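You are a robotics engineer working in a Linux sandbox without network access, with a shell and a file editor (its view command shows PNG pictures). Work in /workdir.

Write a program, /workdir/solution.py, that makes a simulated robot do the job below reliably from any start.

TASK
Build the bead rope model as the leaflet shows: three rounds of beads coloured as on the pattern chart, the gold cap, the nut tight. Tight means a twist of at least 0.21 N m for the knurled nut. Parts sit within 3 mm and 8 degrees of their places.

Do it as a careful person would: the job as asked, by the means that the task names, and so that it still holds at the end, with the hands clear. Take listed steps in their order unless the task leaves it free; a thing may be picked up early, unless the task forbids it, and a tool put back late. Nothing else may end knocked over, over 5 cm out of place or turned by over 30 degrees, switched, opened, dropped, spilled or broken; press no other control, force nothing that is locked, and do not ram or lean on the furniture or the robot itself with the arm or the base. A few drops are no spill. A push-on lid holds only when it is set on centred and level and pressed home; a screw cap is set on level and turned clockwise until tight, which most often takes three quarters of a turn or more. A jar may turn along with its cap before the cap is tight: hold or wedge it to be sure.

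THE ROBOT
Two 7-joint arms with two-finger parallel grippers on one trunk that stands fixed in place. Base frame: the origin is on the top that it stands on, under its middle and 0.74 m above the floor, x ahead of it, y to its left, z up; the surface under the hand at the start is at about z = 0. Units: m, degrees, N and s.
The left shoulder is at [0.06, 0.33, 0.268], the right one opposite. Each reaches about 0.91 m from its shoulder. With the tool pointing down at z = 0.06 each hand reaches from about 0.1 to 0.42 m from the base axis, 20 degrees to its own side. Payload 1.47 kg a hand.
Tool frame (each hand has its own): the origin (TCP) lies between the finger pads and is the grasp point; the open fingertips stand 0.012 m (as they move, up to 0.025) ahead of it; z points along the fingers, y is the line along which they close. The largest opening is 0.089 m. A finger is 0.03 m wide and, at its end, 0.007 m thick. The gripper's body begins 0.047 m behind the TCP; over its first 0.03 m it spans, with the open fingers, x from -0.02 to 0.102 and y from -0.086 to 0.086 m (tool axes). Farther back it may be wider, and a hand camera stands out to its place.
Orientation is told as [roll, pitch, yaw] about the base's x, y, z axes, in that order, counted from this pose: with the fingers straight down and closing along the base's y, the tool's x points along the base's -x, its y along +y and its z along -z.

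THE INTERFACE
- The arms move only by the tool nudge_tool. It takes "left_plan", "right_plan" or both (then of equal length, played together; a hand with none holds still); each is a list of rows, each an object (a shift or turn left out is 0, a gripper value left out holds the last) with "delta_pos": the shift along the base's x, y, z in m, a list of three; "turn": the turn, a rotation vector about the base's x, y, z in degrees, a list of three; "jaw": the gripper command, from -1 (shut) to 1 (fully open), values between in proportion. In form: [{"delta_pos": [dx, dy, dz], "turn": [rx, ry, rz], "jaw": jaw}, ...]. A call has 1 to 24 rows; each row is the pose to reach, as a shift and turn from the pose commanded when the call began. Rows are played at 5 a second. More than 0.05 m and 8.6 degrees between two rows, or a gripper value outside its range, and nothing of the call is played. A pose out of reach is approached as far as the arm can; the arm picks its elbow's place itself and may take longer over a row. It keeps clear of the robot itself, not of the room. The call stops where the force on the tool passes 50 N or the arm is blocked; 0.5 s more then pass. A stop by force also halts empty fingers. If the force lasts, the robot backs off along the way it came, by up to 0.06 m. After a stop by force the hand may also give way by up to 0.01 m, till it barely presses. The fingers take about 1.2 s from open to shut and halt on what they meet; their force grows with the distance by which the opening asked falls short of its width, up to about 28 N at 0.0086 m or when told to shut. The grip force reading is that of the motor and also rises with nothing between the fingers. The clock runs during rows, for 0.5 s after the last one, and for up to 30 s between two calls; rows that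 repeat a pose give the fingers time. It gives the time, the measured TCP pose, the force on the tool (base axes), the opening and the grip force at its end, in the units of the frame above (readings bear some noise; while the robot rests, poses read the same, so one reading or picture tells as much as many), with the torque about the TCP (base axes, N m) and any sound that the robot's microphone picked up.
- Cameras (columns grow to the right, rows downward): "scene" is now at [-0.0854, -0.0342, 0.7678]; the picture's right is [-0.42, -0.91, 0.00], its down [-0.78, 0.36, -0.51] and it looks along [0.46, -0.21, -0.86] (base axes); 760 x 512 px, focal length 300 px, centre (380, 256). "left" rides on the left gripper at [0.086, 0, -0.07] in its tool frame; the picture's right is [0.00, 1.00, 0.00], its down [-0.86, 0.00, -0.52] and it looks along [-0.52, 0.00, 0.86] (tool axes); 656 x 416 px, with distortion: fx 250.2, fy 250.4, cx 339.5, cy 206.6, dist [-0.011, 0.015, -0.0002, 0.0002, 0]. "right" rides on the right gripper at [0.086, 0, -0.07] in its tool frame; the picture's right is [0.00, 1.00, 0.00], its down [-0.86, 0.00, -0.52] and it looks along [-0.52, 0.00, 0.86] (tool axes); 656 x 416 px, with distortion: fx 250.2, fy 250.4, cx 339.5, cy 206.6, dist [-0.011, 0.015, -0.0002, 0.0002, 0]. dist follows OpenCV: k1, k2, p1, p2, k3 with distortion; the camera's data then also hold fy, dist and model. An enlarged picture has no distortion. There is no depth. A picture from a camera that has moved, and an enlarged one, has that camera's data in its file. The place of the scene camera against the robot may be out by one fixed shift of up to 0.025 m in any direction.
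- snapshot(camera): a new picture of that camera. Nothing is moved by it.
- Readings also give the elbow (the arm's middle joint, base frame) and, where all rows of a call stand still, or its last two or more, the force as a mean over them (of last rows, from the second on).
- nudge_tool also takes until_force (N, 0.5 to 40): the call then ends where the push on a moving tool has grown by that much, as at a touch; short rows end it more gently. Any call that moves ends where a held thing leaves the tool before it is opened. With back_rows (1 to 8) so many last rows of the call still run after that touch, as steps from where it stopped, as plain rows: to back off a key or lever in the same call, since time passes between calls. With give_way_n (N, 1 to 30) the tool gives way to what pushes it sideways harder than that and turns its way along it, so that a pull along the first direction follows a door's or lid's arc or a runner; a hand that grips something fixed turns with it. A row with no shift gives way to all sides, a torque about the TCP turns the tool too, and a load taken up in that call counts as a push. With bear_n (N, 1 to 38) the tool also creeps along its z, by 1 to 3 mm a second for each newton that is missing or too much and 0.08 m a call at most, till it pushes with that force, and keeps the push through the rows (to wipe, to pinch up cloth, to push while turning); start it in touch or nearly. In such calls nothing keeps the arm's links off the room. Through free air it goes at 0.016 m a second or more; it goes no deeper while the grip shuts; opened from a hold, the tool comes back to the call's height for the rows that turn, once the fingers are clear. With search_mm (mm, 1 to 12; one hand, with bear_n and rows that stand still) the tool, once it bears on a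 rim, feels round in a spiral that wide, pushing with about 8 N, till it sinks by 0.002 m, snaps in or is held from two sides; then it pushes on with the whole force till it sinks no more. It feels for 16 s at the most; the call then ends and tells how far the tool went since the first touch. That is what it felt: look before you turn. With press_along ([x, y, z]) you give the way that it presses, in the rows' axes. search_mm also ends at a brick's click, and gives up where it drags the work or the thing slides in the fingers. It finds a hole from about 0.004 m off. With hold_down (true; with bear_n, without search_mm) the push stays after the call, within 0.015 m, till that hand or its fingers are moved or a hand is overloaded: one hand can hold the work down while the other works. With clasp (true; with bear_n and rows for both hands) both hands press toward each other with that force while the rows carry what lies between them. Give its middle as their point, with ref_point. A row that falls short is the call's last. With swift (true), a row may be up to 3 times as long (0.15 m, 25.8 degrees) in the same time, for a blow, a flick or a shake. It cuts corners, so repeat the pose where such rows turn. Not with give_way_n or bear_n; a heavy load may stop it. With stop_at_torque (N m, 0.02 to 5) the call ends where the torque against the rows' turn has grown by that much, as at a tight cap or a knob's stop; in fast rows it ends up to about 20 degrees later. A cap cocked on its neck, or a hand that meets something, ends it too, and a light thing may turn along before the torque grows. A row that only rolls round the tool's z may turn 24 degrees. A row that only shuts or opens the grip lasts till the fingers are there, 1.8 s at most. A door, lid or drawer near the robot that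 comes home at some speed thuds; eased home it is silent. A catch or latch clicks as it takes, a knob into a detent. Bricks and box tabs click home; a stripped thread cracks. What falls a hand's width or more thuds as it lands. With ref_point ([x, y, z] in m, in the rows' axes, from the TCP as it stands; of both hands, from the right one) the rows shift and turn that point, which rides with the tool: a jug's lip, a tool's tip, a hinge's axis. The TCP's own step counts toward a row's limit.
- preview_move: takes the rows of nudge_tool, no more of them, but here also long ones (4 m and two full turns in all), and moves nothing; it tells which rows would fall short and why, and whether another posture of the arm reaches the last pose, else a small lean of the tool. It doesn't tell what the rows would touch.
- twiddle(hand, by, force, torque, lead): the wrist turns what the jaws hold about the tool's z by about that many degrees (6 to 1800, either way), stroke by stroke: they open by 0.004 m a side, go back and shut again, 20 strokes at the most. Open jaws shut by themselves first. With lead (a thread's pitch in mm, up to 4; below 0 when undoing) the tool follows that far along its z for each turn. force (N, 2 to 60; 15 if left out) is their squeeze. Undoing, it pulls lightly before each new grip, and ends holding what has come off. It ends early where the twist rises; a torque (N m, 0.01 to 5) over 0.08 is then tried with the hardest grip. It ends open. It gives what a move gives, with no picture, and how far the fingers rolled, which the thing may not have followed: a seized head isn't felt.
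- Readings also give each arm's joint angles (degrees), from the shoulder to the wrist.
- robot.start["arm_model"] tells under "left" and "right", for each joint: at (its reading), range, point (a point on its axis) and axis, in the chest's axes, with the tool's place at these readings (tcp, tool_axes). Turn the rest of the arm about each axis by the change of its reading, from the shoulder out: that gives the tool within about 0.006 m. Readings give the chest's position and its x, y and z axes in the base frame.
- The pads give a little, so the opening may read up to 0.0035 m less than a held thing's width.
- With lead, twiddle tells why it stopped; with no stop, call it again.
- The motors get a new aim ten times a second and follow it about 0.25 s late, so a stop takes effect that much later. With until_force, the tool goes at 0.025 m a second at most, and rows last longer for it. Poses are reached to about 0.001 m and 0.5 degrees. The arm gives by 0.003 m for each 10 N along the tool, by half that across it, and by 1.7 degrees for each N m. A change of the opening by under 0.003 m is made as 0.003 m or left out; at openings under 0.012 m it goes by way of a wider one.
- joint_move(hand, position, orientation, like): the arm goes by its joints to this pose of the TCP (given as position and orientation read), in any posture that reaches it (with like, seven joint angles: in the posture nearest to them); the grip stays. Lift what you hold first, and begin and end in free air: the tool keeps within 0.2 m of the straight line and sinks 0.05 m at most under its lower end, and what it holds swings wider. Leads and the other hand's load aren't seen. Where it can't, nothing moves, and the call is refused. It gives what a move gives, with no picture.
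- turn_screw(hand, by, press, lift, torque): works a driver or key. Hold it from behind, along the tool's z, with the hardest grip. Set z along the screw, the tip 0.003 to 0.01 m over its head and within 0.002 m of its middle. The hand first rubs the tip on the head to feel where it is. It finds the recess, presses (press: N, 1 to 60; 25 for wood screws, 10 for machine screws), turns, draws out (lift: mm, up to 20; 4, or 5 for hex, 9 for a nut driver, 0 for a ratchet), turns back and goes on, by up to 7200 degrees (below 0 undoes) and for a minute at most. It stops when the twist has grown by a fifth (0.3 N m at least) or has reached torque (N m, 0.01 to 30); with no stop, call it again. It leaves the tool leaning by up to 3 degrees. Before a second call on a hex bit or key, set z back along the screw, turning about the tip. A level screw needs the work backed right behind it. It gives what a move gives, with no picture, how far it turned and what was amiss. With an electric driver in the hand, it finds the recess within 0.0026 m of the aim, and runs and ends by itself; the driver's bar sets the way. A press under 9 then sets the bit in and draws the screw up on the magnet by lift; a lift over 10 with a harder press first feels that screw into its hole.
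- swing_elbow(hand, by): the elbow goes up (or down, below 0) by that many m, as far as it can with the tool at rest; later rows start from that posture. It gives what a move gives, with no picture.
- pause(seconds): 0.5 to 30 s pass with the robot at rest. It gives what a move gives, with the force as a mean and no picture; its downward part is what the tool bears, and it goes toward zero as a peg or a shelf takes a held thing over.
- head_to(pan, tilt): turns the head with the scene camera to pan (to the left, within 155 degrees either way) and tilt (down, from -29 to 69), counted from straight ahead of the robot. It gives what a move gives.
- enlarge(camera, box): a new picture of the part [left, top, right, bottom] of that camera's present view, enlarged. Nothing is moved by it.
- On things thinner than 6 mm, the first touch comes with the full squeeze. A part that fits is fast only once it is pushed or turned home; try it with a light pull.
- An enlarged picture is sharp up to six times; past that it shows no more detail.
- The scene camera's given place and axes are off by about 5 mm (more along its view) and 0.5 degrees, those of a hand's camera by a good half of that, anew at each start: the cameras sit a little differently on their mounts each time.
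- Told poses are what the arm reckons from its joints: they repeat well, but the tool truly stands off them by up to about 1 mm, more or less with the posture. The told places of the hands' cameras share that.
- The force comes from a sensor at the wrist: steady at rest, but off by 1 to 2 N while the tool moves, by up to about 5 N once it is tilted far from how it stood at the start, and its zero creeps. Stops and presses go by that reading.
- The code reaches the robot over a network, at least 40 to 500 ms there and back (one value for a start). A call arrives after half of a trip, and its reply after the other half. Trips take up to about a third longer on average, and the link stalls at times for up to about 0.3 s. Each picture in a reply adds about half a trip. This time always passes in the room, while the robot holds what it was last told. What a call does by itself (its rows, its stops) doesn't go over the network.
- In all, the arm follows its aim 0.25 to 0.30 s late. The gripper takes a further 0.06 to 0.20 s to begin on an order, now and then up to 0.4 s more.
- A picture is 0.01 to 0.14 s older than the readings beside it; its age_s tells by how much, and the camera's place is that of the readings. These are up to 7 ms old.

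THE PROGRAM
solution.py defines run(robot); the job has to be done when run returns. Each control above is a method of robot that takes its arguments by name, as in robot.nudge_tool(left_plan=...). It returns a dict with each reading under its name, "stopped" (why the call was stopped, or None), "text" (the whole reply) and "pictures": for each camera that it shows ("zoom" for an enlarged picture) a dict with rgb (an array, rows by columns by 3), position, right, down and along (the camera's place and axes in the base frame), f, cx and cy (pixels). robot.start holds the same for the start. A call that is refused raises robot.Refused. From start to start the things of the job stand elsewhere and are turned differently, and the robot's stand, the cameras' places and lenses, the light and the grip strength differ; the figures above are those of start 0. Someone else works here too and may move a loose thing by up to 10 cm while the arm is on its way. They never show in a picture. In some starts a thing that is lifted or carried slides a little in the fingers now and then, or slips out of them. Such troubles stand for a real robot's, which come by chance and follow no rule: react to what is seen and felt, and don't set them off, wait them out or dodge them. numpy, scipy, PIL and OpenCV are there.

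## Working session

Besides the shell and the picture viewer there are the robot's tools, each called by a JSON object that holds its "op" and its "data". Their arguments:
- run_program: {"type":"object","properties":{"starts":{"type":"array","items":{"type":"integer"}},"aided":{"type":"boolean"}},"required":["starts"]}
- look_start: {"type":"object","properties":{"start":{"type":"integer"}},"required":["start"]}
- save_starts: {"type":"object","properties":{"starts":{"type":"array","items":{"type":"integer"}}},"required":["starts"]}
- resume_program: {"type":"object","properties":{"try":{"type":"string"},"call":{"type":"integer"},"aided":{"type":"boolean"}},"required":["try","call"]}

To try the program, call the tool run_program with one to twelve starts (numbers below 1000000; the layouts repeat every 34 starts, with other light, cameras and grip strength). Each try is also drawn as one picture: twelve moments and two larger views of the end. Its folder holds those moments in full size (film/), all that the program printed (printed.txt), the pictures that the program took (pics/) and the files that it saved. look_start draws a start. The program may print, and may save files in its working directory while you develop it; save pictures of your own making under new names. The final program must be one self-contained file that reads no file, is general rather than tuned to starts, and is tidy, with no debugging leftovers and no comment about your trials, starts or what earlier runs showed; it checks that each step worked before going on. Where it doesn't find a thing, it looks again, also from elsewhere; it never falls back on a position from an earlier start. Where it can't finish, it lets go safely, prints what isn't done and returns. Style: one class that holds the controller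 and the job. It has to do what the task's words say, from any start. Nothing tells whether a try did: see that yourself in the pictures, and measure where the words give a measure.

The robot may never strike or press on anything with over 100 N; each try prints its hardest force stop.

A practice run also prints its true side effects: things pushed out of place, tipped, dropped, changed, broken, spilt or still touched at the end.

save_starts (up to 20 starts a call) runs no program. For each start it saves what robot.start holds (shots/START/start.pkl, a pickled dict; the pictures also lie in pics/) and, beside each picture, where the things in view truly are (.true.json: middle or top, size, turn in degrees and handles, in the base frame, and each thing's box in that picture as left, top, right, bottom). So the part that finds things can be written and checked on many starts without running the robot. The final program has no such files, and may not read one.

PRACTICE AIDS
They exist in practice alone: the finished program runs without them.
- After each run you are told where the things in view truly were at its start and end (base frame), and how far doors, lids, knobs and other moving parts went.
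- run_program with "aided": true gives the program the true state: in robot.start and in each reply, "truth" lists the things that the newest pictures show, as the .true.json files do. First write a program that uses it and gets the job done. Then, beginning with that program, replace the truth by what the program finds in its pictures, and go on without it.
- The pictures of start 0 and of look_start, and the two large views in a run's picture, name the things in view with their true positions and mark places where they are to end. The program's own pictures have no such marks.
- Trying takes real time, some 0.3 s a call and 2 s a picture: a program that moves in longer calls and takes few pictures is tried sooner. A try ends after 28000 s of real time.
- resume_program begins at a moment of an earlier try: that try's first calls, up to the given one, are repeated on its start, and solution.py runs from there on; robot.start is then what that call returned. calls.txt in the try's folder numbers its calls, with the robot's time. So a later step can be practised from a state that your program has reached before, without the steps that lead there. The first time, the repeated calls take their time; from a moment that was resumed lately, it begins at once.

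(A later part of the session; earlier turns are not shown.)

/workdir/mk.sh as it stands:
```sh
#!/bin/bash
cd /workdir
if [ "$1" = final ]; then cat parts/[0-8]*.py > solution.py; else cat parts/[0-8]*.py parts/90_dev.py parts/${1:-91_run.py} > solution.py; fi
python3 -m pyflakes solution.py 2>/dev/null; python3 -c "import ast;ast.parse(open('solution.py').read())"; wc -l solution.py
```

```bash
cd /workdir; cat parts/40_job.py
```

```text
    # ------------------------------------------------------------------ taking a part

    @staticmethod
    def must(condition, trouble):
        if not condition:
            raise RuntimeError(trouble)

    def has_lost(self):
        return self.held is not None and self.width() < GRIP_OPENING + 0.004

    def move(self, *ways, **options):
        """A move that has to end where it was sent, with whatever the hand holds."""
        stopped = self.go(*ways, **options)
        self.must(not self.has_lost(), "a part slipped out of the fingers")
        self.must(not stopped, f"the hand was stopped on its way: {stopped}")
        miss = self.pose() - ways[-1]
        self.must(np.linalg.norm(miss[:3]) < 0.008 and np.abs((miss[3:] + 180) % 360 - 180).max() < 5, "the arm fell short")

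    def follow(self, ways, **options):
        """Goes along a route, with the elbow set right at each of its raised poses."""
        self.must(ways is not None, "no free way was found")
        for way in ways:
            self.move(way, **options)
            self.right_posture()
            self.must(self.state["right_joint angles"][5] > 0, "the wrist has flipped over")

    def travel(self, goal):
        self.follow(self.route(goal, self.width()))
        self.move(goal)

    @staticmethod
    def lies(thing):
        return thing.axis[2] < 0.8

    def grip_poses(self, thing, yaws, grips, depth=0.005):
        """The workable poses that have a part between the fingertips; a grip is a pitch and an offset along the tool's x."""
        part, poses = PARTS[thing.kind], []
        middle = np.append(thing.place[:2], part.radius if self.lies(thing) else part.middle)
        for yaw, (pitch, offset) in product(yaws, grips):
            axes = self.axes_of([0, 0, 0, yaw, pitch])
            if middle[2] + (axes @ [-offset, 0, depth])[2] > 0.015 * abs(axes[2, 0]):
                poses.append([*(middle - axes @ [offset, 0, self.fingertip(part.width) - depth]), yaw, pitch])
        return self.workable(np.reshape(poses, (-1, 5)))

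    def grips(self, thing, offset):
        """Groups of poses for taking a part, from the best (upright, or so that it can be stood up) to the last resort."""
        yaws = self.bearing(thing.place) + TWISTS
        if self.lies(thing):
            ends = np.array([0, 180] if thing.kind in COLOURS and thing.axis[2] < 0.3 else [180])
            yield self.grip_poses(thing, np.degrees(np.arctan2(thing.axis[1], thing.axis[0])) + ends, [(-15, -0.007)])
        else:
            yield self.grip_poses(thing, yaws, [(0, offset)], PARTS[thing.kind].depth)
        for pitches in ((-2, 2), (-10, 10), (-20, 20), (-30, 30), (40, 50)):
            yield self.grip_poses(thing, yaws, [(pitch, -0.005 * np.sign(pitch)) for pitch in pitches])
        yield self.grip_poses(thing, yaws, list(product(range(-30, 51, 10), (-0.011, 0.011))))

    def plan_grip(self, things, offset, twist):
        """The one of these things that is easiest to take, with the grip's pose and the way there; None if there is none."""
        def effort(pose):
            sideways = self.axes_of(pose)[:, 2] @ self.unit(self.bearing(pose) + 90)
            return abs(self.polar(pose)[3] - twist) / 100 + 5 * np.linalg.norm(pose[:2] - self.stand[:2]) + 15 * abs(sideways)

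        for least, *groups in zip([0.003] * 6 + [0], *(self.grips(thing, offset) for thing in things)):
            options = []
            for thing, poses in zip(things, groups):
                gaps = self.clearance(poses, PARTS[thing.kind].width + SPARE_OPENING, self.obstacles(but=thing))
                options += [(effort(pose) - 1000 * min(gap, 0.012), thing, pose) for pose, gap in zip(poses, gaps) if gap > least]
            tried = list(self.failed_grips)
            for _, thing, pose in sorted(options, key=lambda option: option[0]):
                if any((np.abs(pose - other) < [0.02, 0.02, 0.02, 25, 1]).all() for other in tried):
                    continue
                tried.append(pose)
                ways = self.route(pose + HOVER, PARTS[thing.kind].width + SPARE_OPENING)
                if ways is not None:
                    return thing, pose, ways
        return None

    def open_to_reach(self, thing, pose):
        """Tells whether the arm reaches a grip. Opened wider, the fingers are shorter and may go nearer to the robot."""
        ways, balls = [pose + HOVER, pose], self.obstacles(but=thing)
        if self.in_reach(ways):
            return True
        for opening in (0.06, 0.075, WIDEST_OPENING):
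            if self.clearance(self.path(ways, step=0.02), opening, balls).min() < 0.002:
                break
            self.set_opening(opening)
            if self.in_reach(ways):
                return True
        return False

    def take(self, kind, offset, twist):
        """Tries once to pick up a part of this kind; a part that isn't as expected is only noted."""
        part = PARTS[kind]
        opening = part.width + SPARE_OPENING
        plan = self.plan_grip(self.of_kind(kind), offset, twist)
        if plan is None:
            self.things, self.failed_grips = [thing for thing in self.things if thing.kind != kind], []
            raise RuntimeError(f"no {kind} part was found within reach")
        thing, pose, ways = plan
        planned, axis = thing.place, thing.axis

        def unchanged():
            self.notice()
            return (self.stand_sure and any(other is thing for other in self.things)
                    and np.linalg.norm(thing.place - planned) < 0.004 + 0.3 * part.radius
                    and self.clearance([pose], opening, self.obstacles(but=thing))[0] > 0)

        self.follow(ways, opening=opening)
        if not unchanged():
            return
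        self.failed_grips.append(pose)
        if not self.open_to_reach(thing, pose):
            return
        opening = self.width()
        self.move(pose + HOVER)
        if not unchanged():
            self.failed_grips.pop()
            return
        fit = self.fit_resting(self.look_closely(thing.place + self.solid([(part.radius + 0.025, 0)], 12)), thing)
        if fit is None:
            self.forget(thing)
            return
        thing.place, thing.axis = np.append(fit.middle[:2], BLOB_HEIGHT), fit.axis
        if (fit.axis @ axis if kind == "nut" else abs(fit.axis @ axis)) < 0.92:
            return
        pose = pose + np.append(thing.place - planned, [0, 0])
        self.move(pose + HOVER / 2)
        self.go(pose, step=0.004, until_force=6)
        if self.pose()[2] < pose[2] + 0.003:
            self.set_opening(GRIP_OPENING)
        if not (part.height if self.lies(thing) else part.width) - 0.004 < self.width() < part.width + 0.004:
            self.set_opening(opening)
            self.move(pose + HOVER)
            return
        place, axes = self.tool()
        axis = fit.axis @ axes
        self.held = SimpleNamespace(kind=kind, middle=(fit.middle - place) @ axes * [1, 0, 1],
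                                    axis=-axis if kind in COLOURS and 0.4 * axis[0] < axis[2] else axis)
        self.forget(thing)
        self.failed_grips = []
        self.move(pose - np.append(HOVER[2] * axes[:, 2], [0, 0]))

    # ------------------------------------------------------------------ a part in the hand

    def held_points(self, tool, margin):
        """Points round the held part, in the base frame."""
        part, (place, axes) = PARTS[self.held.kind], tool
        turn = Rotation.align_vectors([self.held.axis], [UP])[0]
        points = self.solid(part.shape + part.rings, 16) - part.middle * UP
        points *= 1 + margin / np.linalg.norm(points, axis=1, keepdims=True)
        return place + (self.held.middle + turn.apply(points)) @ axes.T

    @staticmethod
    def upright_pitch(held):
        return np.degrees(np.arctan2(held.axis[0], -held.axis[2]))

    def is_askew(self, held):
        """Tells whether a part sits too askew in the hand to be put on the stand."""
        return abs(self.upright_pitch(held)) > 13 or abs(held.axis[1]) > 0.1

    def held_pose(self, held, foot, yaw, pitch=None):
        """The pose at this yaw that has the held part upright with its foot at this place."""
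        pose = np.array([0, 0, 0, yaw, self.upright_pitch(held) if pitch is None else pitch])
        pose[:3] = foot + PARTS[held.kind].middle * UP - self.axes_of(pose) @ held.middle
        return pose

    def held_foot(self):
        place, axes = self.tool()
        return place + axes @ (self.held.middle - PARTS[self.held.kind].middle * self.held.axis)

    def let_go(self, spare):
        self.set_opening(self.width() + spare)
        self.held = None

    def plan_rest(self):
        """A pose that sets the held part on a free spot of the desk, as nearly upright as the grip allows."""
        part, balls, pitch = PARTS[self.held.kind], self.obstacles(), self.upright_pitch(self.held)
        spots = self.pin_foot(None) + self.solid([(radius, 0) for radius in np.arange(0.13, 0.3, 0.02)], 40)
        sides = ConvexHull(self.visited + [self.stand[:2]]).equations
        spots = spots[(spots[:, :2] @ sides[:, :2].T + sides[:, 2]).max(1) < 0.02]
        room = (np.linalg.norm(spots[:, None] + BLOB_HEIGHT * UP - balls[:, :3], axis=2) - balls[:, 3]).min(1) - part.radius
        spots = spots[np.argsort(np.abs(self.polar_radius(spots) - 0.45) / 10 - np.minimum(room, 0.05))[:12]]
        tilts = [np.clip(pitch, -30, 63), *range(-24, 57, 8)] if abs(self.held.axis[1]) < 0.5 else [0]
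        for tilt in sorted(tilts, key=lambda other: -np.cos(np.radians(other - pitch))):
            poses = self.workable(np.array([self.held_pose(self.held, spot, self.bearing(spot) + twist, tilt)
                                            for spot in spots for twist in TWISTS[1::3]]))
            gaps = self.clearance(poses, part.width + SPARE_OPENING, balls, load=True)
            costs = np.abs([self.polar(pose)[3] - 180 for pose in poses]) / 1e5 - gaps
            for k in np.argsort(costs)[:8]:
                if gaps[k] > 0.005 and self.route(poses[k] + HOVER, self.width()) is not None:
                    return poses[k]
        raise RuntimeError("no free spot was found to put a part down")

    def put_down(self):
        """Puts the held part on the desk, to be gripped anew."""
        pose = self.plan_rest()
        self.travel(pose + HOVER)
        self.move(pose + HOVER / 2)
        self.go(pose - 0.1 * HOVER, step=0.003, until_force=3)
        place, axes = self.tool()
        place = np.append((place + axes @ self.held.middle)[:2], BLOB_HEIGHT)
        self.things.append(SimpleNamespace(kind=self.held.kind, place=place, axis=UP))
        self.let_go(SPARE_OPENING)
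        self.move(self.pose() + HOVER)

    # ------------------------------------------------------------------ putting a part on the stand

    def deepest(self, held, pin, yaw):
        """How low the foot of a held bead can go along its pin at this yaw, with the fingers clear of the other pins."""
        heights = np.arange(PIN_TOP + 0.005, PIN_TOP - 0.0201, -0.001)
        poses = self.held_pose(held, self.pin_foot(pin), yaw) + heights[:, None] * [0, 0, 1, 0, 0]
        gaps = self.clearance(poses, BEAD.width + 0.004, np.vstack([self.stand_balls(), self.room_balls()]))
        return heights[max(np.cumprod(gaps > 0.001).sum() - 1, 0)]

    def plan_seat(self, held, pin):
        """The yaw at which a bead can be lowered farthest along its pin."""
        inward = self.stand[2] + 60.0 * pin + 180
        yaws = inward + np.concatenate([np.arange(-30, 31, 5.0), np.arange(150, 211, 5.0)])
        yaws = self.workable(np.array([self.held_pose(held, self.pin_foot(pin), yaw) for yaw in yaws]))[:, 3]
        self.must(len(yaws), "a pin is out of reach")
        return min(yaws, key=lambda yaw: max(self.deepest(held, pin, yaw), PIN_TOP - 0.015)
                   + 1e-5 * abs(yaw - inward) + 1e-4 * abs((yaw - inward + 90) % 180 - 90))

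    def line_up(self, pin, yaw):
        """Brings the held part just over a pin, by eye; tells whether that worked."""
        top = ROD_TOP if pin is None else PIN_TOP
        self.travel(self.held_pose(self.held, self.pin_foot(pin) + (ROD_TOP + 0.025) * UP, yaw))
        for _ in range(5):
            view = self.look_closely(np.vstack([self.stand_points(), self.held_points(self.tool(), 0.008)]))
            self.must(not self.has_lost(), "a part slipped out of the fingers")
            held = self.fit_held(view)
            self.held = held or self.held
            if not self.track_stand(view):
                return False
            if held is None or self.is_askew(held):
                self.put_down()
                return False
            pose = self.held_pose(held, self.pin_foot(pin) + (top + 0.005) * UP, yaw)
            close = (np.abs(pose - self.pose())[:3] < [0.003, 0.003, 0.006]).all()
            if pose[2] < self.pose()[2] - 0.01:
                self.move(self.raised(pose, self.pose()[2]))
                self.move(pose, step=0.005, until_force=6)
            self.settle(pose)
            if close:
                return True
        return False

    def lower(self, pin, yaw, height, force):
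        """Lowers the held part along a pin till its foot is at this height or it is stopped; gives the height reached."""
        self.go(self.held_pose(self.held, self.pin_foot(pin) + height * UP, yaw), step=0.003, until_force=force)
        return self.held_foot()[2]

    def seen_at(self, kind, middle, view):
        """Tells whether a part of this kind shows in the view, upright with its middle at this place."""
        fit = self.fit_part(view, kind, middle, UP, np.eye(3)[[0, 1, 2, 0, 1]], [0.001, 0.001, 0.001, 2, 2], (6, 3, 2))
        return bool(fit.share > 0.4 and self.colour_share(view, kind, middle) > 0.55
                    and np.linalg.norm(fit.middle - middle) < 0.004 and fit.axis[2] > np.cos(np.radians(7)))

    def confirm(self, test):
        """Looks at the stand from above, from one side after another, till a view passes the test."""
        twist = self.polar(self.pose())[3]
        for turn in (0, 60, 120):
            if turn or np.linalg.norm(self.pose()[:3] - np.append(self.stand[:2], VIEW_HEIGHT)) > 0.06:
                view = self.above_stand(twist + turn * np.sign(175 - twist))
            else:
                view = self.look_closely(self.stand_points())
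            if self.track_stand(view) and test(view):
                return True
        return False

    def check_bead(self, pin):
        """Counts the next bead of a pin as put on if it shows there."""
        level = self.filled[pin]
        self.filled[pin] += self.confirm(lambda view: self.seen_at(self.plan[level][pin], self.bead_seat(pin, level), view))

    def check_cap(self):
        self.capped = True
        self.capped = self.confirm(lambda view: self.seen_at("cap", self.pin_foot(None) + (CAP_SEAT + CAP.middle) * UP, view))

    def check_nut(self):
        """Looks for the nut on the rod: on the cap if it was run down, else anywhere along the thread."""
        heights = NUT_SEAT + NUT.middle + np.array([0] if self.snug else [0.005, 0.001])
        self.nut_on = self.confirm(lambda view: any(self.seen_at("nut", self.pin_foot(None) + z * UP, view) for z in heights))
        self.snug = self.snug and self.nut_on

    def thread_bead(self, pin):
        """Tries once to put the held bead on its pin."""
        yaw = self.plan_seat(self.held, pin)
        if not self.line_up(pin, yaw):
            return
        goal = min(self.deepest(self.held, pin, yaw), PIN_TOP - 0.006)
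        entered = self.lower(pin, yaw, goal, 4) < PIN_TOP - 0.004
        if entered or self.has_lost():
            self.let_go(0.005)
        self.move(self.raised(self.pose(), 0.18), step=0.02)
        if self.held is None:
            self.check_bead(pin)
        else:
            self.stand_sure = False

    def put_cap(self):
        """Tries once to put the held cap on the centre rod."""
        yaw = self.bearing(self.stand) + 90
        if not self.line_up(None, yaw):
            return
        if self.lower(None, yaw, CAP_SEAT - 0.004, 4) < CAP_SEAT + 0.004 or self.has_lost():
            self.let_go(0.01)
        self.move(self.raised(self.pose(), VIEW_HEIGHT), step=0.02)
        if self.held is None:
            self.check_cap()

    # ------------------------------------------------------------------ the nut

    def turn_nut(self, degrees, rest):
        """Turns the gripped nut clockwise about the rod, pressing on it so that the stand keeps still; gives the torque felt.

        The hand yields to sideways forces; rest is the reading from before the nut bore on anything.
        """
        rod = (self.pin_foot(None) - self.tool()[0]) * [1, 1, 0]
        shift = 0.00012 * np.subtract(self.state["right_wrist_force"], rest["right_wrist_force"]) * [1, 1, 0]
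        rows = [{"turn": [0, 0, -angle], "delta_pos": shift.tolist()} for angle in range(5, degrees + 1, 5)]
        reply = self.order("nudge_tool", right_plan=rows, ref_point=rod.tolist(), bear_n=NUT_PRESS)
        self.must(not reply["stopped"], f"the hand was stopped while turning the nut: {reply['stopped']}")
        return reply["right_ft_torque"][2] - rest["right_ft_torque"][2]

    def leave_nut(self):
        self.set_opening(NUT.width + 0.012)
        self.move(self.raised(self.pose(), VIEW_HEIGHT), step=0.02)
        self.right_posture()
        self.check_nut()

    def put_nut(self):
        """Tries once to set the held nut on the rod and to start it on the thread."""
        yaw = self.bearing(self.stand) + 270
        if not self.line_up(None, yaw):
            return
        rest = dict(self.state)
        if self.lower(None, yaw, NUT_SEAT - 0.003, 4) < ROD_TOP - 0.0015 and not self.has_lost():
            self.held, self.nut_on = None, True
            self.turn_nut(90, rest)
            self.leave_nut()
        else:
            self.move(self.raised(self.pose(), VIEW_HEIGHT), step=0.02)
            self.put_down()

    def grip_nut(self):
        """Grips the nut on the rod from above; gives the reading from just before."""
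        self.travel(np.array([*self.stand[:2], VIEW_HEIGHT, self.bearing(self.stand) + NUT_TWIST, 0]))
        self.must(self.track_stand(self.look_closely(self.stand_points())), "the stand isn't where it was")
        pose = np.array([*self.stand[:2], NUT_GRIP, self.bearing(self.stand) + NUT_TWIST, 0])
        self.move(pose + HOVER / 2, opening=NUT.width + 0.01)
        self.move(pose, step=0.005, until_force=6)
        self.must(not self.settle(pose), "the hand was stopped at the nut")
        rest = self.order("pause", seconds=0.5)
        self.set_opening(GRIP_OPENING)
        self.must(abs(self.width() - NUT.width) < 0.004, "the nut isn't between the fingers")
        return rest

    def run_down_nut(self):
        """Spins the nut down the thread for some turns, or till it is snug."""
        self.grip_nut()
        self.snug = bool(self.order("twiddle", hand="right", by=1800, force=15, torque=0.07, lead=1)["stopped"])
        self.leave_nut()

    def tighten_nut(self):
        """Turns the snug nut on in short steps, till it has borne an ample torque or the pads slide off."""
        rest, felt = self.grip_nut(), []
        while len(felt) < 12 and self.pose()[2] > NUT_GRIP - 0.005 and not self.nut_bore(AMPLE_TORQUE, 3):
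            felt.append(self.turn_nut(25, rest))
            self.torques.append(felt[-1])
        self.leave_nut()

    def nut_bore(self, torque, times):
        return sum(felt >= torque for felt in self.torques) >= times

    def is_tight(self):
        """Tells whether the nut has borne an ample torque or, in many steps, at least a sufficient one."""
        return self.snug and (self.nut_bore(AMPLE_TORQUE, 3) or len(self.torques) >= 15 and self.nut_bore(TIGHT_TORQUE, 3))

    # ------------------------------------------------------------------ the job

    def fetch(self, kind, pin):
        """Tries once to pick up a part, with the grip that suits its place on the stand."""
        offset, twist = 0.0, 180.0
        if pin is not None:
            depth = self.fingertip(BEAD.width) - BEAD.depth
            yaw = self.plan_seat(SimpleNamespace(kind=kind, middle=np.array([-0.002, 0, depth]), axis=-UP), pin)
            offset = 0.005 * np.sign(self.unit(yaw) @ (self.pin_foot(pin) - self.pin_foot(None)))
            twist = (yaw - self.bearing(self.stand)) % 360
        self.take(kind, offset, twist)

    def add(self, kind, pin, put_on, check):
        """Tries once to fetch a part and to put it on. One that is missing on the desk is also sought on the stand."""
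        if self.held is None:
            if self.missing() > self.not_found or not self.of_kind(kind):
                self.look_round()
            needed = self.still_needed(kind)
            if len(self.of_kind(kind)) < needed:
                check()
            if self.still_needed(kind) == needed and self.stand_sure:
                self.fetch(kind, pin)
        if self.held is not None and self.is_askew(self.held):
            self.put_down()
        elif self.held is not None:
            put_on()

    def fasten_nut(self):
        """Takes the nut one stage farther."""
        if not self.nut_on:
            self.torques = []
            self.add("nut", None, self.put_nut, self.check_nut)
        elif not self.snug:
            self.run_down_nut()
        else:
            self.tighten_nut()

    def recover(self):
        """Gets the hand clear after a mishap and looks at what lies under it."""
        if self.has_lost() or self.nut_on:
            self.let_go(0.03)
        self.go(self.raised(self.pose(), max(self.pose()[2], VIEW_HEIGHT)), step=0.02)
        if self.plan is not None:
            self.notice()
        if self.is_wound_up():
            self.unwind()

    def persist(self, step, done, tries=16):
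        """Repeats a step, recovering from each mishap, till it is seen to be done; tells whether it is."""
        troubles, troubled = [], False
        for _ in range(tries):
            try:
                if troubled:
                    troubled = False
                    self.recover()
                if self.plan is not None and not self.stand_sure:
                    self.measure_stand()
                if not done():
                    step()
                if done():
                    return True
            except (RuntimeError, self.robot.Refused) as trouble:
                troubles, troubled = troubles + [str(trouble)], True
                if troubles.count(str(trouble)) > 5:
                    break
                print(f"Trying again: {trouble}")
        return False

    def build(self):
        """Takes the leaflet's steps in their order, up to the first that can't be done."""
        if not self.persist(self.survey, lambda: self.plan is not None, tries=3):
            return
        for level, pin in product(range(3), (0, 2, 4, 1, 3, 5)):
            step = partial(self.add, self.plan[level][pin], pin, partial(self.thread_bead, pin), partial(self.check_bead, pin))
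            if not self.persist(step, lambda: self.filled[pin] > level):
                return
        if self.persist(partial(self.add, "cap", None, self.put_cap, self.check_cap), lambda: self.capped):
            self.persist(self.fasten_nut, self.is_tight, tries=24)

    def finish(self):
        """Puts down what the hand may still hold, lifts it clear and tells what isn't done."""
        def lift_clear():
            self.recover()
            if self.held is not None:
                self.put_down()
            self.go(self.raised(self.pose(), max(self.pose()[2], TRAVEL_HEIGHTS[2])))

        self.stand_sure = True
        self.persist(lift_clear, lambda: self.held is None and self.pose()[2] > TRAVEL_HEIGHTS[1], tries=4)
        steps = {f"round {level + 1} of the beads": min(self.filled) > level for level in range(3)}
        steps.update({"the gold cap": self.capped, "the nut on the rod": self.nut_on, "the nut tight": self.is_tight()})
        missing = [name for name, done in steps.items() if not done]
        print("Not done: " + ", ".join(missing) if missing else "The bead rope model is built and its nut is tight.")


def run(robot):
    job = BeadRope(robot)
    job.build()
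    job.finish()
```

```bash
cd /workdir; cat parts/30_map.py parts/90_dev.py parts/91_run.py
```

```text
    # ------------------------------------------------------------------ knowing where things are

    def still_needed(self, kind):
        """How many parts of this kind should lie on the desk."""
        if kind in COLOURS:
            count = sum(self.plan[level][pin] == kind for pin in range(6) for level in range(self.filled[pin], 3))
        else:
            count = not (self.capped if kind == "cap" else self.nut_on)
        return count - (self.held is not None and self.held.kind == kind)

    def of_kind(self, kind):
        return [thing for thing in self.things if thing.kind == kind]

    def missing(self):
        """Of how many loose parts the place isn't known."""
        return sum(max(self.still_needed(kind) - len(self.of_kind(kind)), 0) for kind in PARTS)

    def sweep(self, lookout):
        """Pictures taken all round from above this place."""
        twists = np.linspace(25, 325, 6)[::1 if self.polar(self.pose())[3] < 175 else -1]
        poses = [np.array([*lookout, self.bearing(lookout) + twist, 0]) for twist in twists]
        opening = None if self.held else WIDEST_OPENING
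        if self.boards:
            self.travel(poses[0])
        views = []
        for pose in poses:
            self.must(not self.go(pose, opening=opening), "the hand was stopped while looking round")
            views.append(self.look())
        return views

    def list_things(self, views):
        groups = self.agreed([blob for view in views for blob in self.detect(view)], 0.02)
        self.things = [thing for kind in PARTS
                       for thing in [g for g in groups if g.kind == kind and g.votes > 1][:self.still_needed(kind)]]
        self.visited += [thing.place[:2] for thing in self.things]

    def look_round(self, views=()):
        """Looks for the stand and the loose parts from one place after another, till all are found."""
        views = list(views)
        if views:
            self.list_things(views)
        over = [self.drawn_in(np.array([x, y, TRAVEL_HEIGHTS[2], 0, 0]))[:3] for x, y, _ in [self.stand, *self.boards.values()]]
        for lookout in [LOOKOUTS[0], over[0], *LOOKOUTS[1:], *over[1:]]:
            if self.missing() or not views:
                views += self.sweep(lookout)
                self.follow_stand(views[-6:])
                self.list_things(views)
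        self.not_found = self.missing()

    def follow_stand(self, views):
        """Takes up the stand's new place if these pictures show that it was moved."""
        place = self.spot_stand(views)
        if place is not None and np.linalg.norm(place - self.stand[:2]) > 0.02:
            self.stand[:2], self.stand_sure = place, False

    def notice(self):
        """Takes a picture and brings the places of the things near the hand up to date."""
        def near(thing, reach):
            return np.linalg.norm(thing.place[:2] - view.tool[0][:2]) < reach

        def gone(thing):
            pixels = self.project(view, thing.place + self.solid([(0.7 * PARTS[thing.kind].radius, 0)], 12))
            return (near(thing, 0.12) and self.unmasked(view, pixels, blind, 10).all()
                    and self.sample(np.float32(masks[thing.kind][-1]), pixels).mean() < 0.3)

        view = self.look()
        if view.tool[0][2] > ROD_TOP:
            self.follow_stand([view])
        sightings = [seen for seen in self.detect(view) if near(seen, 0.2)]
        blind, masks, kept = self.blind_mask(view), self.masks(view), []
        self.paint(view, blind, self.stand_points())
        for thing in self.things:
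            same = [seen for seen in sightings if seen.kind == thing.kind and np.linalg.norm(seen.place - thing.place) < 0.02]
            if same:
                thing.place = same[0].place
                sightings = [seen for seen in sightings if seen is not same[0]]
            if same or not gone(thing):
                kept.append(thing)
        self.things = kept
        for seen in sightings:
            if seen.kind in COLOURS or len(self.of_kind(seen.kind)) < self.still_needed(seen.kind):
                self.things.append(seen)

    def forget(self, thing):
        self.things = [other for other in self.things if other is not thing]

    def stand_points(self):
        return self.pin_foot(None) + self.solid([(STAND_RADIUS + 0.01, 0.015), (PIN_RING, PIN_TOP), (0.005, ROD_TOP)], 16)

    def above_stand(self, twist):
        """Goes above the stand, follows it if it was moved, and gives a close picture of it."""
        for _ in range(6):
            self.travel(np.array([*self.stand[:2], VIEW_HEIGHT, self.bearing(self.stand) + twist, 0]))
            place = self.spot_stand([self.look()])
            if place is None:
                self.follow_stand(self.sweep(LOOKOUTS[0]))
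                continue
            shift = np.linalg.norm(place - self.stand[:2])
            if shift > 0.009 or not self.stand_sure:
                self.stand[:2], self.stand_sure = place, False
            if shift < 0.015:
                return self.look_closely(self.stand_points())
        raise RuntimeError("the stand wasn't found")

    def track_stand(self, view):
        """Refines the stand's pose in a close view; tells whether the stand is still where it was."""
        stand = self.fit_stand(view, self.stand, turned=False)
        unmoved = stand is not None and np.linalg.norm(stand[:2] - self.stand[:2]) < 0.003
        self.stand, self.stand_sure = stand if unmoved else self.stand, self.stand_sure and unmoved
        return unmoved

    def colour_share(self, view, kind, middle):
        """The share of the upper side of an upright part at this place that shows the part's colour."""
        radius, top = PARTS[kind].radius, PARTS[kind].shape[-1][1] - PARTS[kind].middle
        hsv = self.sample(view.hsv, self.project(view, middle + self.solid([(0.55 * radius, top), (0.8 * radius, top - 0.005)], 16)))
        if kind == "nut":
            return np.mean(~self.tinted(hsv, "yellow") & (hsv[:, 2] < 0.6 * np.percentile(view.hsv[..., 2], 75)))
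        return np.mean(self.tinted(hsv, "yellow" if kind == "cap" else kind))

    def measure_stand(self):
        """Finds the stand anew, from two sides that agree; the beads on it tell which pin is which."""
        def match(heading):
            self.stand = np.append(pose[:2], heading)
            return sum(self.colour_share(view, self.plan[count - 1][pin], self.bead_seat(pin, count - 1))
                       for pin, count in enumerate(self.filled) if count)

        before, poses, twist = self.stand.copy(), [], self.polar(self.pose())[3]
        for twist in sorted(np.arange(45, 330, 55), key=lambda other: abs(other - twist)):
            view = self.above_stand(twist)
            pose = self.fit_stand(view, np.append(self.stand[:2], before[2]))
            if pose is None:
                continue
            pose[2] = max(pose[2] + np.arange(-180, 180, 60), key=lambda other: match(other) - abs(other - before[2]) / 600)
            self.stand = pose.copy()
            for other in poses:
                if (np.abs(pose - other) < [0.002, 0.002, 2.5 if min(self.filled) < 3 else 360]).all():
                    pose = (pose + other) / 2
                    self.stand, self.stand_sure = before if (np.abs(pose - before) < [0.001, 0.001, 1]).all() else pose, True
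                    self.things = [thing for thing in self.things if np.linalg.norm(thing.place[:2] - pose[:2]) > STAND_RADIUS]
                    return
            poses.append(pose)
        raise RuntimeError("the stand couldn't be measured")

    def calibrate(self):
        """Measures how the camera sits on the hand, and the stand's pose, from four sides of the stand."""
        for attempt in range(4):
            views, guesses = [], []
            for twist in (np.arange(40, 311, 90) - 5 * attempt)[::1 if self.polar(self.pose())[3] < 175 else -1]:
                views.append(self.above_stand(twist))
                guesses.append(self.fit_stand(views[-1], self.stand))
            if all(guess is not None for guess in guesses) and np.ptp(guesses, axis=0)[:2].max() < 0.025:
                result = self.fit_mount(views, guesses)
                if result is not None:
                    (self.mount["right"], self.stand), self.calibrated, self.stand_sure = result, True, True
                    return
        raise RuntimeError("the stand couldn't be measured")

    def study_chart(self, views):
        """Reads the chart from close in front of it."""
        dots = self.board_points(self.boards["chart"], CHART_DOTS.reshape(-1, 2))
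        close = []
        for distance, side in ((0.15, 0), (0.18, -0.08), (0.2, 0.08)):
            place = (self.boards["chart"] * [1, 1, 0] + 0.39 * UP - distance * self.unit(self.boards["chart"][2] + 90)
                     + side * self.unit(self.boards["chart"][2]))
            poses = np.array([self.drawn_in(np.array([*place, self.bearing(place) + twist, 0])) for twist in TWISTS])
            sights = [self.view_from((pose[:3], self.axes_of(pose)), self.width()) for pose in poses]
            hidden = [(~self.unmasked(sight, self.project(sight, dots), sight.fingers, 15)).sum()
                      + np.linalg.norm(self.project(sight, dots) - sight.centre, axis=1).mean() / sight.f for sight in sights]
            self.travel(poses[np.argmin(hidden)])
            close.append(self.look_closely(self.board_corners("chart")[:4]))
            pose = self.find_board("chart", views + close)
            self.boards["chart"] = self.boards["chart"] if pose is None else pose
            self.plan = self.read_chart(close)
            if self.plan is not None:
                return
        raise RuntimeError("the chart couldn't be read")

    def survey(self):
        """Finds the boards, the stand and the parts, and reads the chart."""
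        self.must(not self.go(LEFT_PARKED, hand="left"), "the left hand was stopped on its way aside")
        views, place, self.stand = [], None, None
        lookouts, self.lookouts = self.lookouts, self.lookouts[1:] + self.lookouts[:1]
        for lookout in lookouts:
            views += self.sweep(lookout)
            boards = {name: self.find_board(name, views) for name in BOARDS}
            if all(pose is not None for pose in boards.values()):
                self.boards = boards
                place = self.spot_stand(views)
            if place is not None:
                break
        self.must(place is not None, "the leaflet, the chart or the stand wasn't found")
        self.stand = np.append(place, 0)
        self.calibrate()
        pose = self.find_board("leaflet", views)
        self.boards["leaflet"] = self.boards["leaflet"] if pose is None else pose
        self.study_chart(views)
        self.stand[2] -= 60 * np.round((self.stand[2] - self.boards["chart"][2]) / 60)
        self.look_round(views)



# ---------------- development tail
import pickle, time, traceback, copy
np.set_printoptions(precision=4, suppress=True, linewidth=200)
T0 = time.time()
class Cut(Exception): pass
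class Dev(BeadRope):
    n = 0
    truth = None
    quiet = ()
    def log(self, *a):
        print('%6.1f' % self.state['time_s'], *a)
    def memory(self):
        return {k: copy.deepcopy(v) for k, v in self.__dict__.items() if k not in ('robot', 'state')}
    def order(self, control, **kw):
        r = super().order(control, **kw)
        if control == 'twiddle' or r.get('stopped') or r.get('sound') or 'short' in r['text'] or 'heard' in r['text'] or 'sound' in r['text']:
            self.log('REPLY', control, str(r.get('stopped'))[:90], r.get('sound'), '|', ' / '.join(l for l in r['text'].split('\n') if not l.startswith(('left_', 'right_j', 'right_e', 'right_o', 'right_f', 'stopped in', 'right joints', 'chest', 'time_s', 'head', 'truth')))[:600])
        return r
    def make_view(self, picture, hand='right'):
        self.n += 1
        st = {k: v for k, v in self.state.items() if k not in ('pictures', 'arm_model', 'text', 'truth')}
        pickle.dump((picture, st, self.truth, self.memory()), open('p%03d.pkl' % self.n, 'wb'))
        v = super().make_view(picture, hand); v.n = self.n
        return v
    def true(self, name, near):
        c = [t for t in self.truth or [] if name in t['name']]
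        if not c: return None
        t = min(c, key=lambda t: np.linalg.norm(np.array(t['centre']) - near))
        return np.array(t['centre']), t['yaw'], t['tilt']

class Spy:
    def __init__(self, robot):
        self._r = robot; self.start = robot.start; self.Refused = robot.Refused; self.job = None; self.count = 0
    def __getattr__(self, name):
        f = getattr(self._r, name)
        def g(**kw):
            if self.count > 2200 or time.time() - T0 > 2400: raise Cut('dev limit')
            r = f(**kw); self.count += 1
            if name in ('snapshot', 'enlarge'): self.job.truth = r.get('truth')
            return r
        return g

def wrap(name, show):
    f = getattr(BeadRope, name)
    def g(self, *a, **kw):
        r = f(self, *a, **kw)
        s = show(self, r, *a, **kw)
        if s is not None: self.log('c%d p%d' % (self.robot.count, self.n), name, s)
        return r
    setattr(Dev, name, g)
R = lambda x, k=1: None if x is None else np.round(np.asarray(x, float) * k, 1).tolist()

LOG = open('log.txt', 'w')
_print = print
def print(*a, **k):
    _print(*a, file=LOG, flush=True)
    if a and (str(a[0]).startswith(('Trying', 'Not done', 'The bead')) or 'END' in a): _print(*a)
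wrap('calibrate', lambda s, r: (R(s.mount['right'][:3], 1e3), R(np.degrees(s.mount['right'][3:])), s.stand))
wrap('survey', lambda s, r: ([''.join(c[0] for c in x) for x in s.plan], s.stand, s.boards, len(s.things)))
wrap('plan_grip', lambda s, r, *a: 'NONE' if r is None else (r[0].kind, R(r[0].place[:2], 1e3), R(s.polar(r[1])[3:]), [round(float(w[2]), 2) for w in r[2]], a[1]))
wrap('take', lambda s, r, *a: (s.width(), s.held and R(s.held.middle, 1e3)))
wrap('fit_resting', lambda s, r, v, t: 'NONE' if r is None else (round(float(getattr(r, 'share', 0) or r.match), 2), R((r.middle - t.place)[:2], 1e3), R(r.axis)))
wrap('in_reach', lambda s, r, w: None if r else (R(s.polar(w[-1])[[0,3,4]]), R(s.polar(w[-1])[1],1e3)))
def fh(s, r, v):
    p, A = s.tool(); t = s.true(s.held.kind, p + A @ s.held.middle)
    out = ['NONE'] if r is None else [round(r.share, 2), R(r.middle, 1e3), R(np.degrees(r.axis[:2]))]
    if t and np.linalg.norm(t[0] - p) < 0.04: out += ['true', R((t[0] - p) @ A, 1e3), t[2]]
    return out
wrap('fit_held', fh)
wrap('fit_stand', lambda s, r, *a, **k: 'NONE' if r is None else R(r, [1e3, 1e3, 1]))
wrap('lower', lambda s, r, pin, yaw, h, f: (pin, R([h, r], 1e3), s.state['right_wrist_force']))
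def sa(s, r, kind, middle, view):
    fit = s.fit_part(view, kind, middle, UP, np.eye(3)[[0, 1, 2, 0, 1]], [0.001, 0.001, 0.001, 2, 2], (6, 3, 2))
    return bool(r), kind, round(fit.share, 2), R(fit.middle - middle, 1e3), R(np.degrees(fit.axis[:2]))
wrap('seen_at', sa)
wrap('turn_nut', lambda s, r, d, z: (round(r, 2), R(s.pose()[:3] - s.pin_foot(None), 1e3), R(s.polar(s.pose())[3]), s.state['right_wrist_force'], s.width(), int(time.time() - T0)))
wrap('grip_nut', lambda s, r, *a: (R(s.pose()[:3] - s.pin_foot(None), 1e3), r['right_wrist_force'], r['right_ft_torque'], s.state['right_wrist_force'], s.width(), int(time.time() - T0)))
wrap('right_posture', lambda s, r: None if abs(s.state['right_joint angles'][2]) < 18 else ('LEFT', s.state['right_joint angles']))
wrap('confirm', lambda s, r, t: (r, s.filled))
for name in ('look_round', 'measure_stand', 'put_down', 'recover', 'unwind'): wrap(name, lambda s, r, *a: (len(s.things), R(s.stand, [1e3, 1e3, 1])))
def run(robot):
    spy = Spy(robot); job = spy.job = Dev(spy)
    try:
        job.build()
        job.finish()
    except Exception:
        print('Trying CRASH', traceback.format_exc(limit=-3))
    pickle.dump(job.memory(), open('end.mem', 'wb')); job.log('END', int(time.time() - T0), 's real, calls', spy.count, job.filled, job.capped, job.nut_on, job.is_tight(), R(job.torques, 100))
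```

```bash
cd /workdir; ./mk.sh; cp -r parts parts_033; df -h /workdir | tail -1
```

```text
1698 solution.py
/dev/vda        252G   20G   62G  25% /
```

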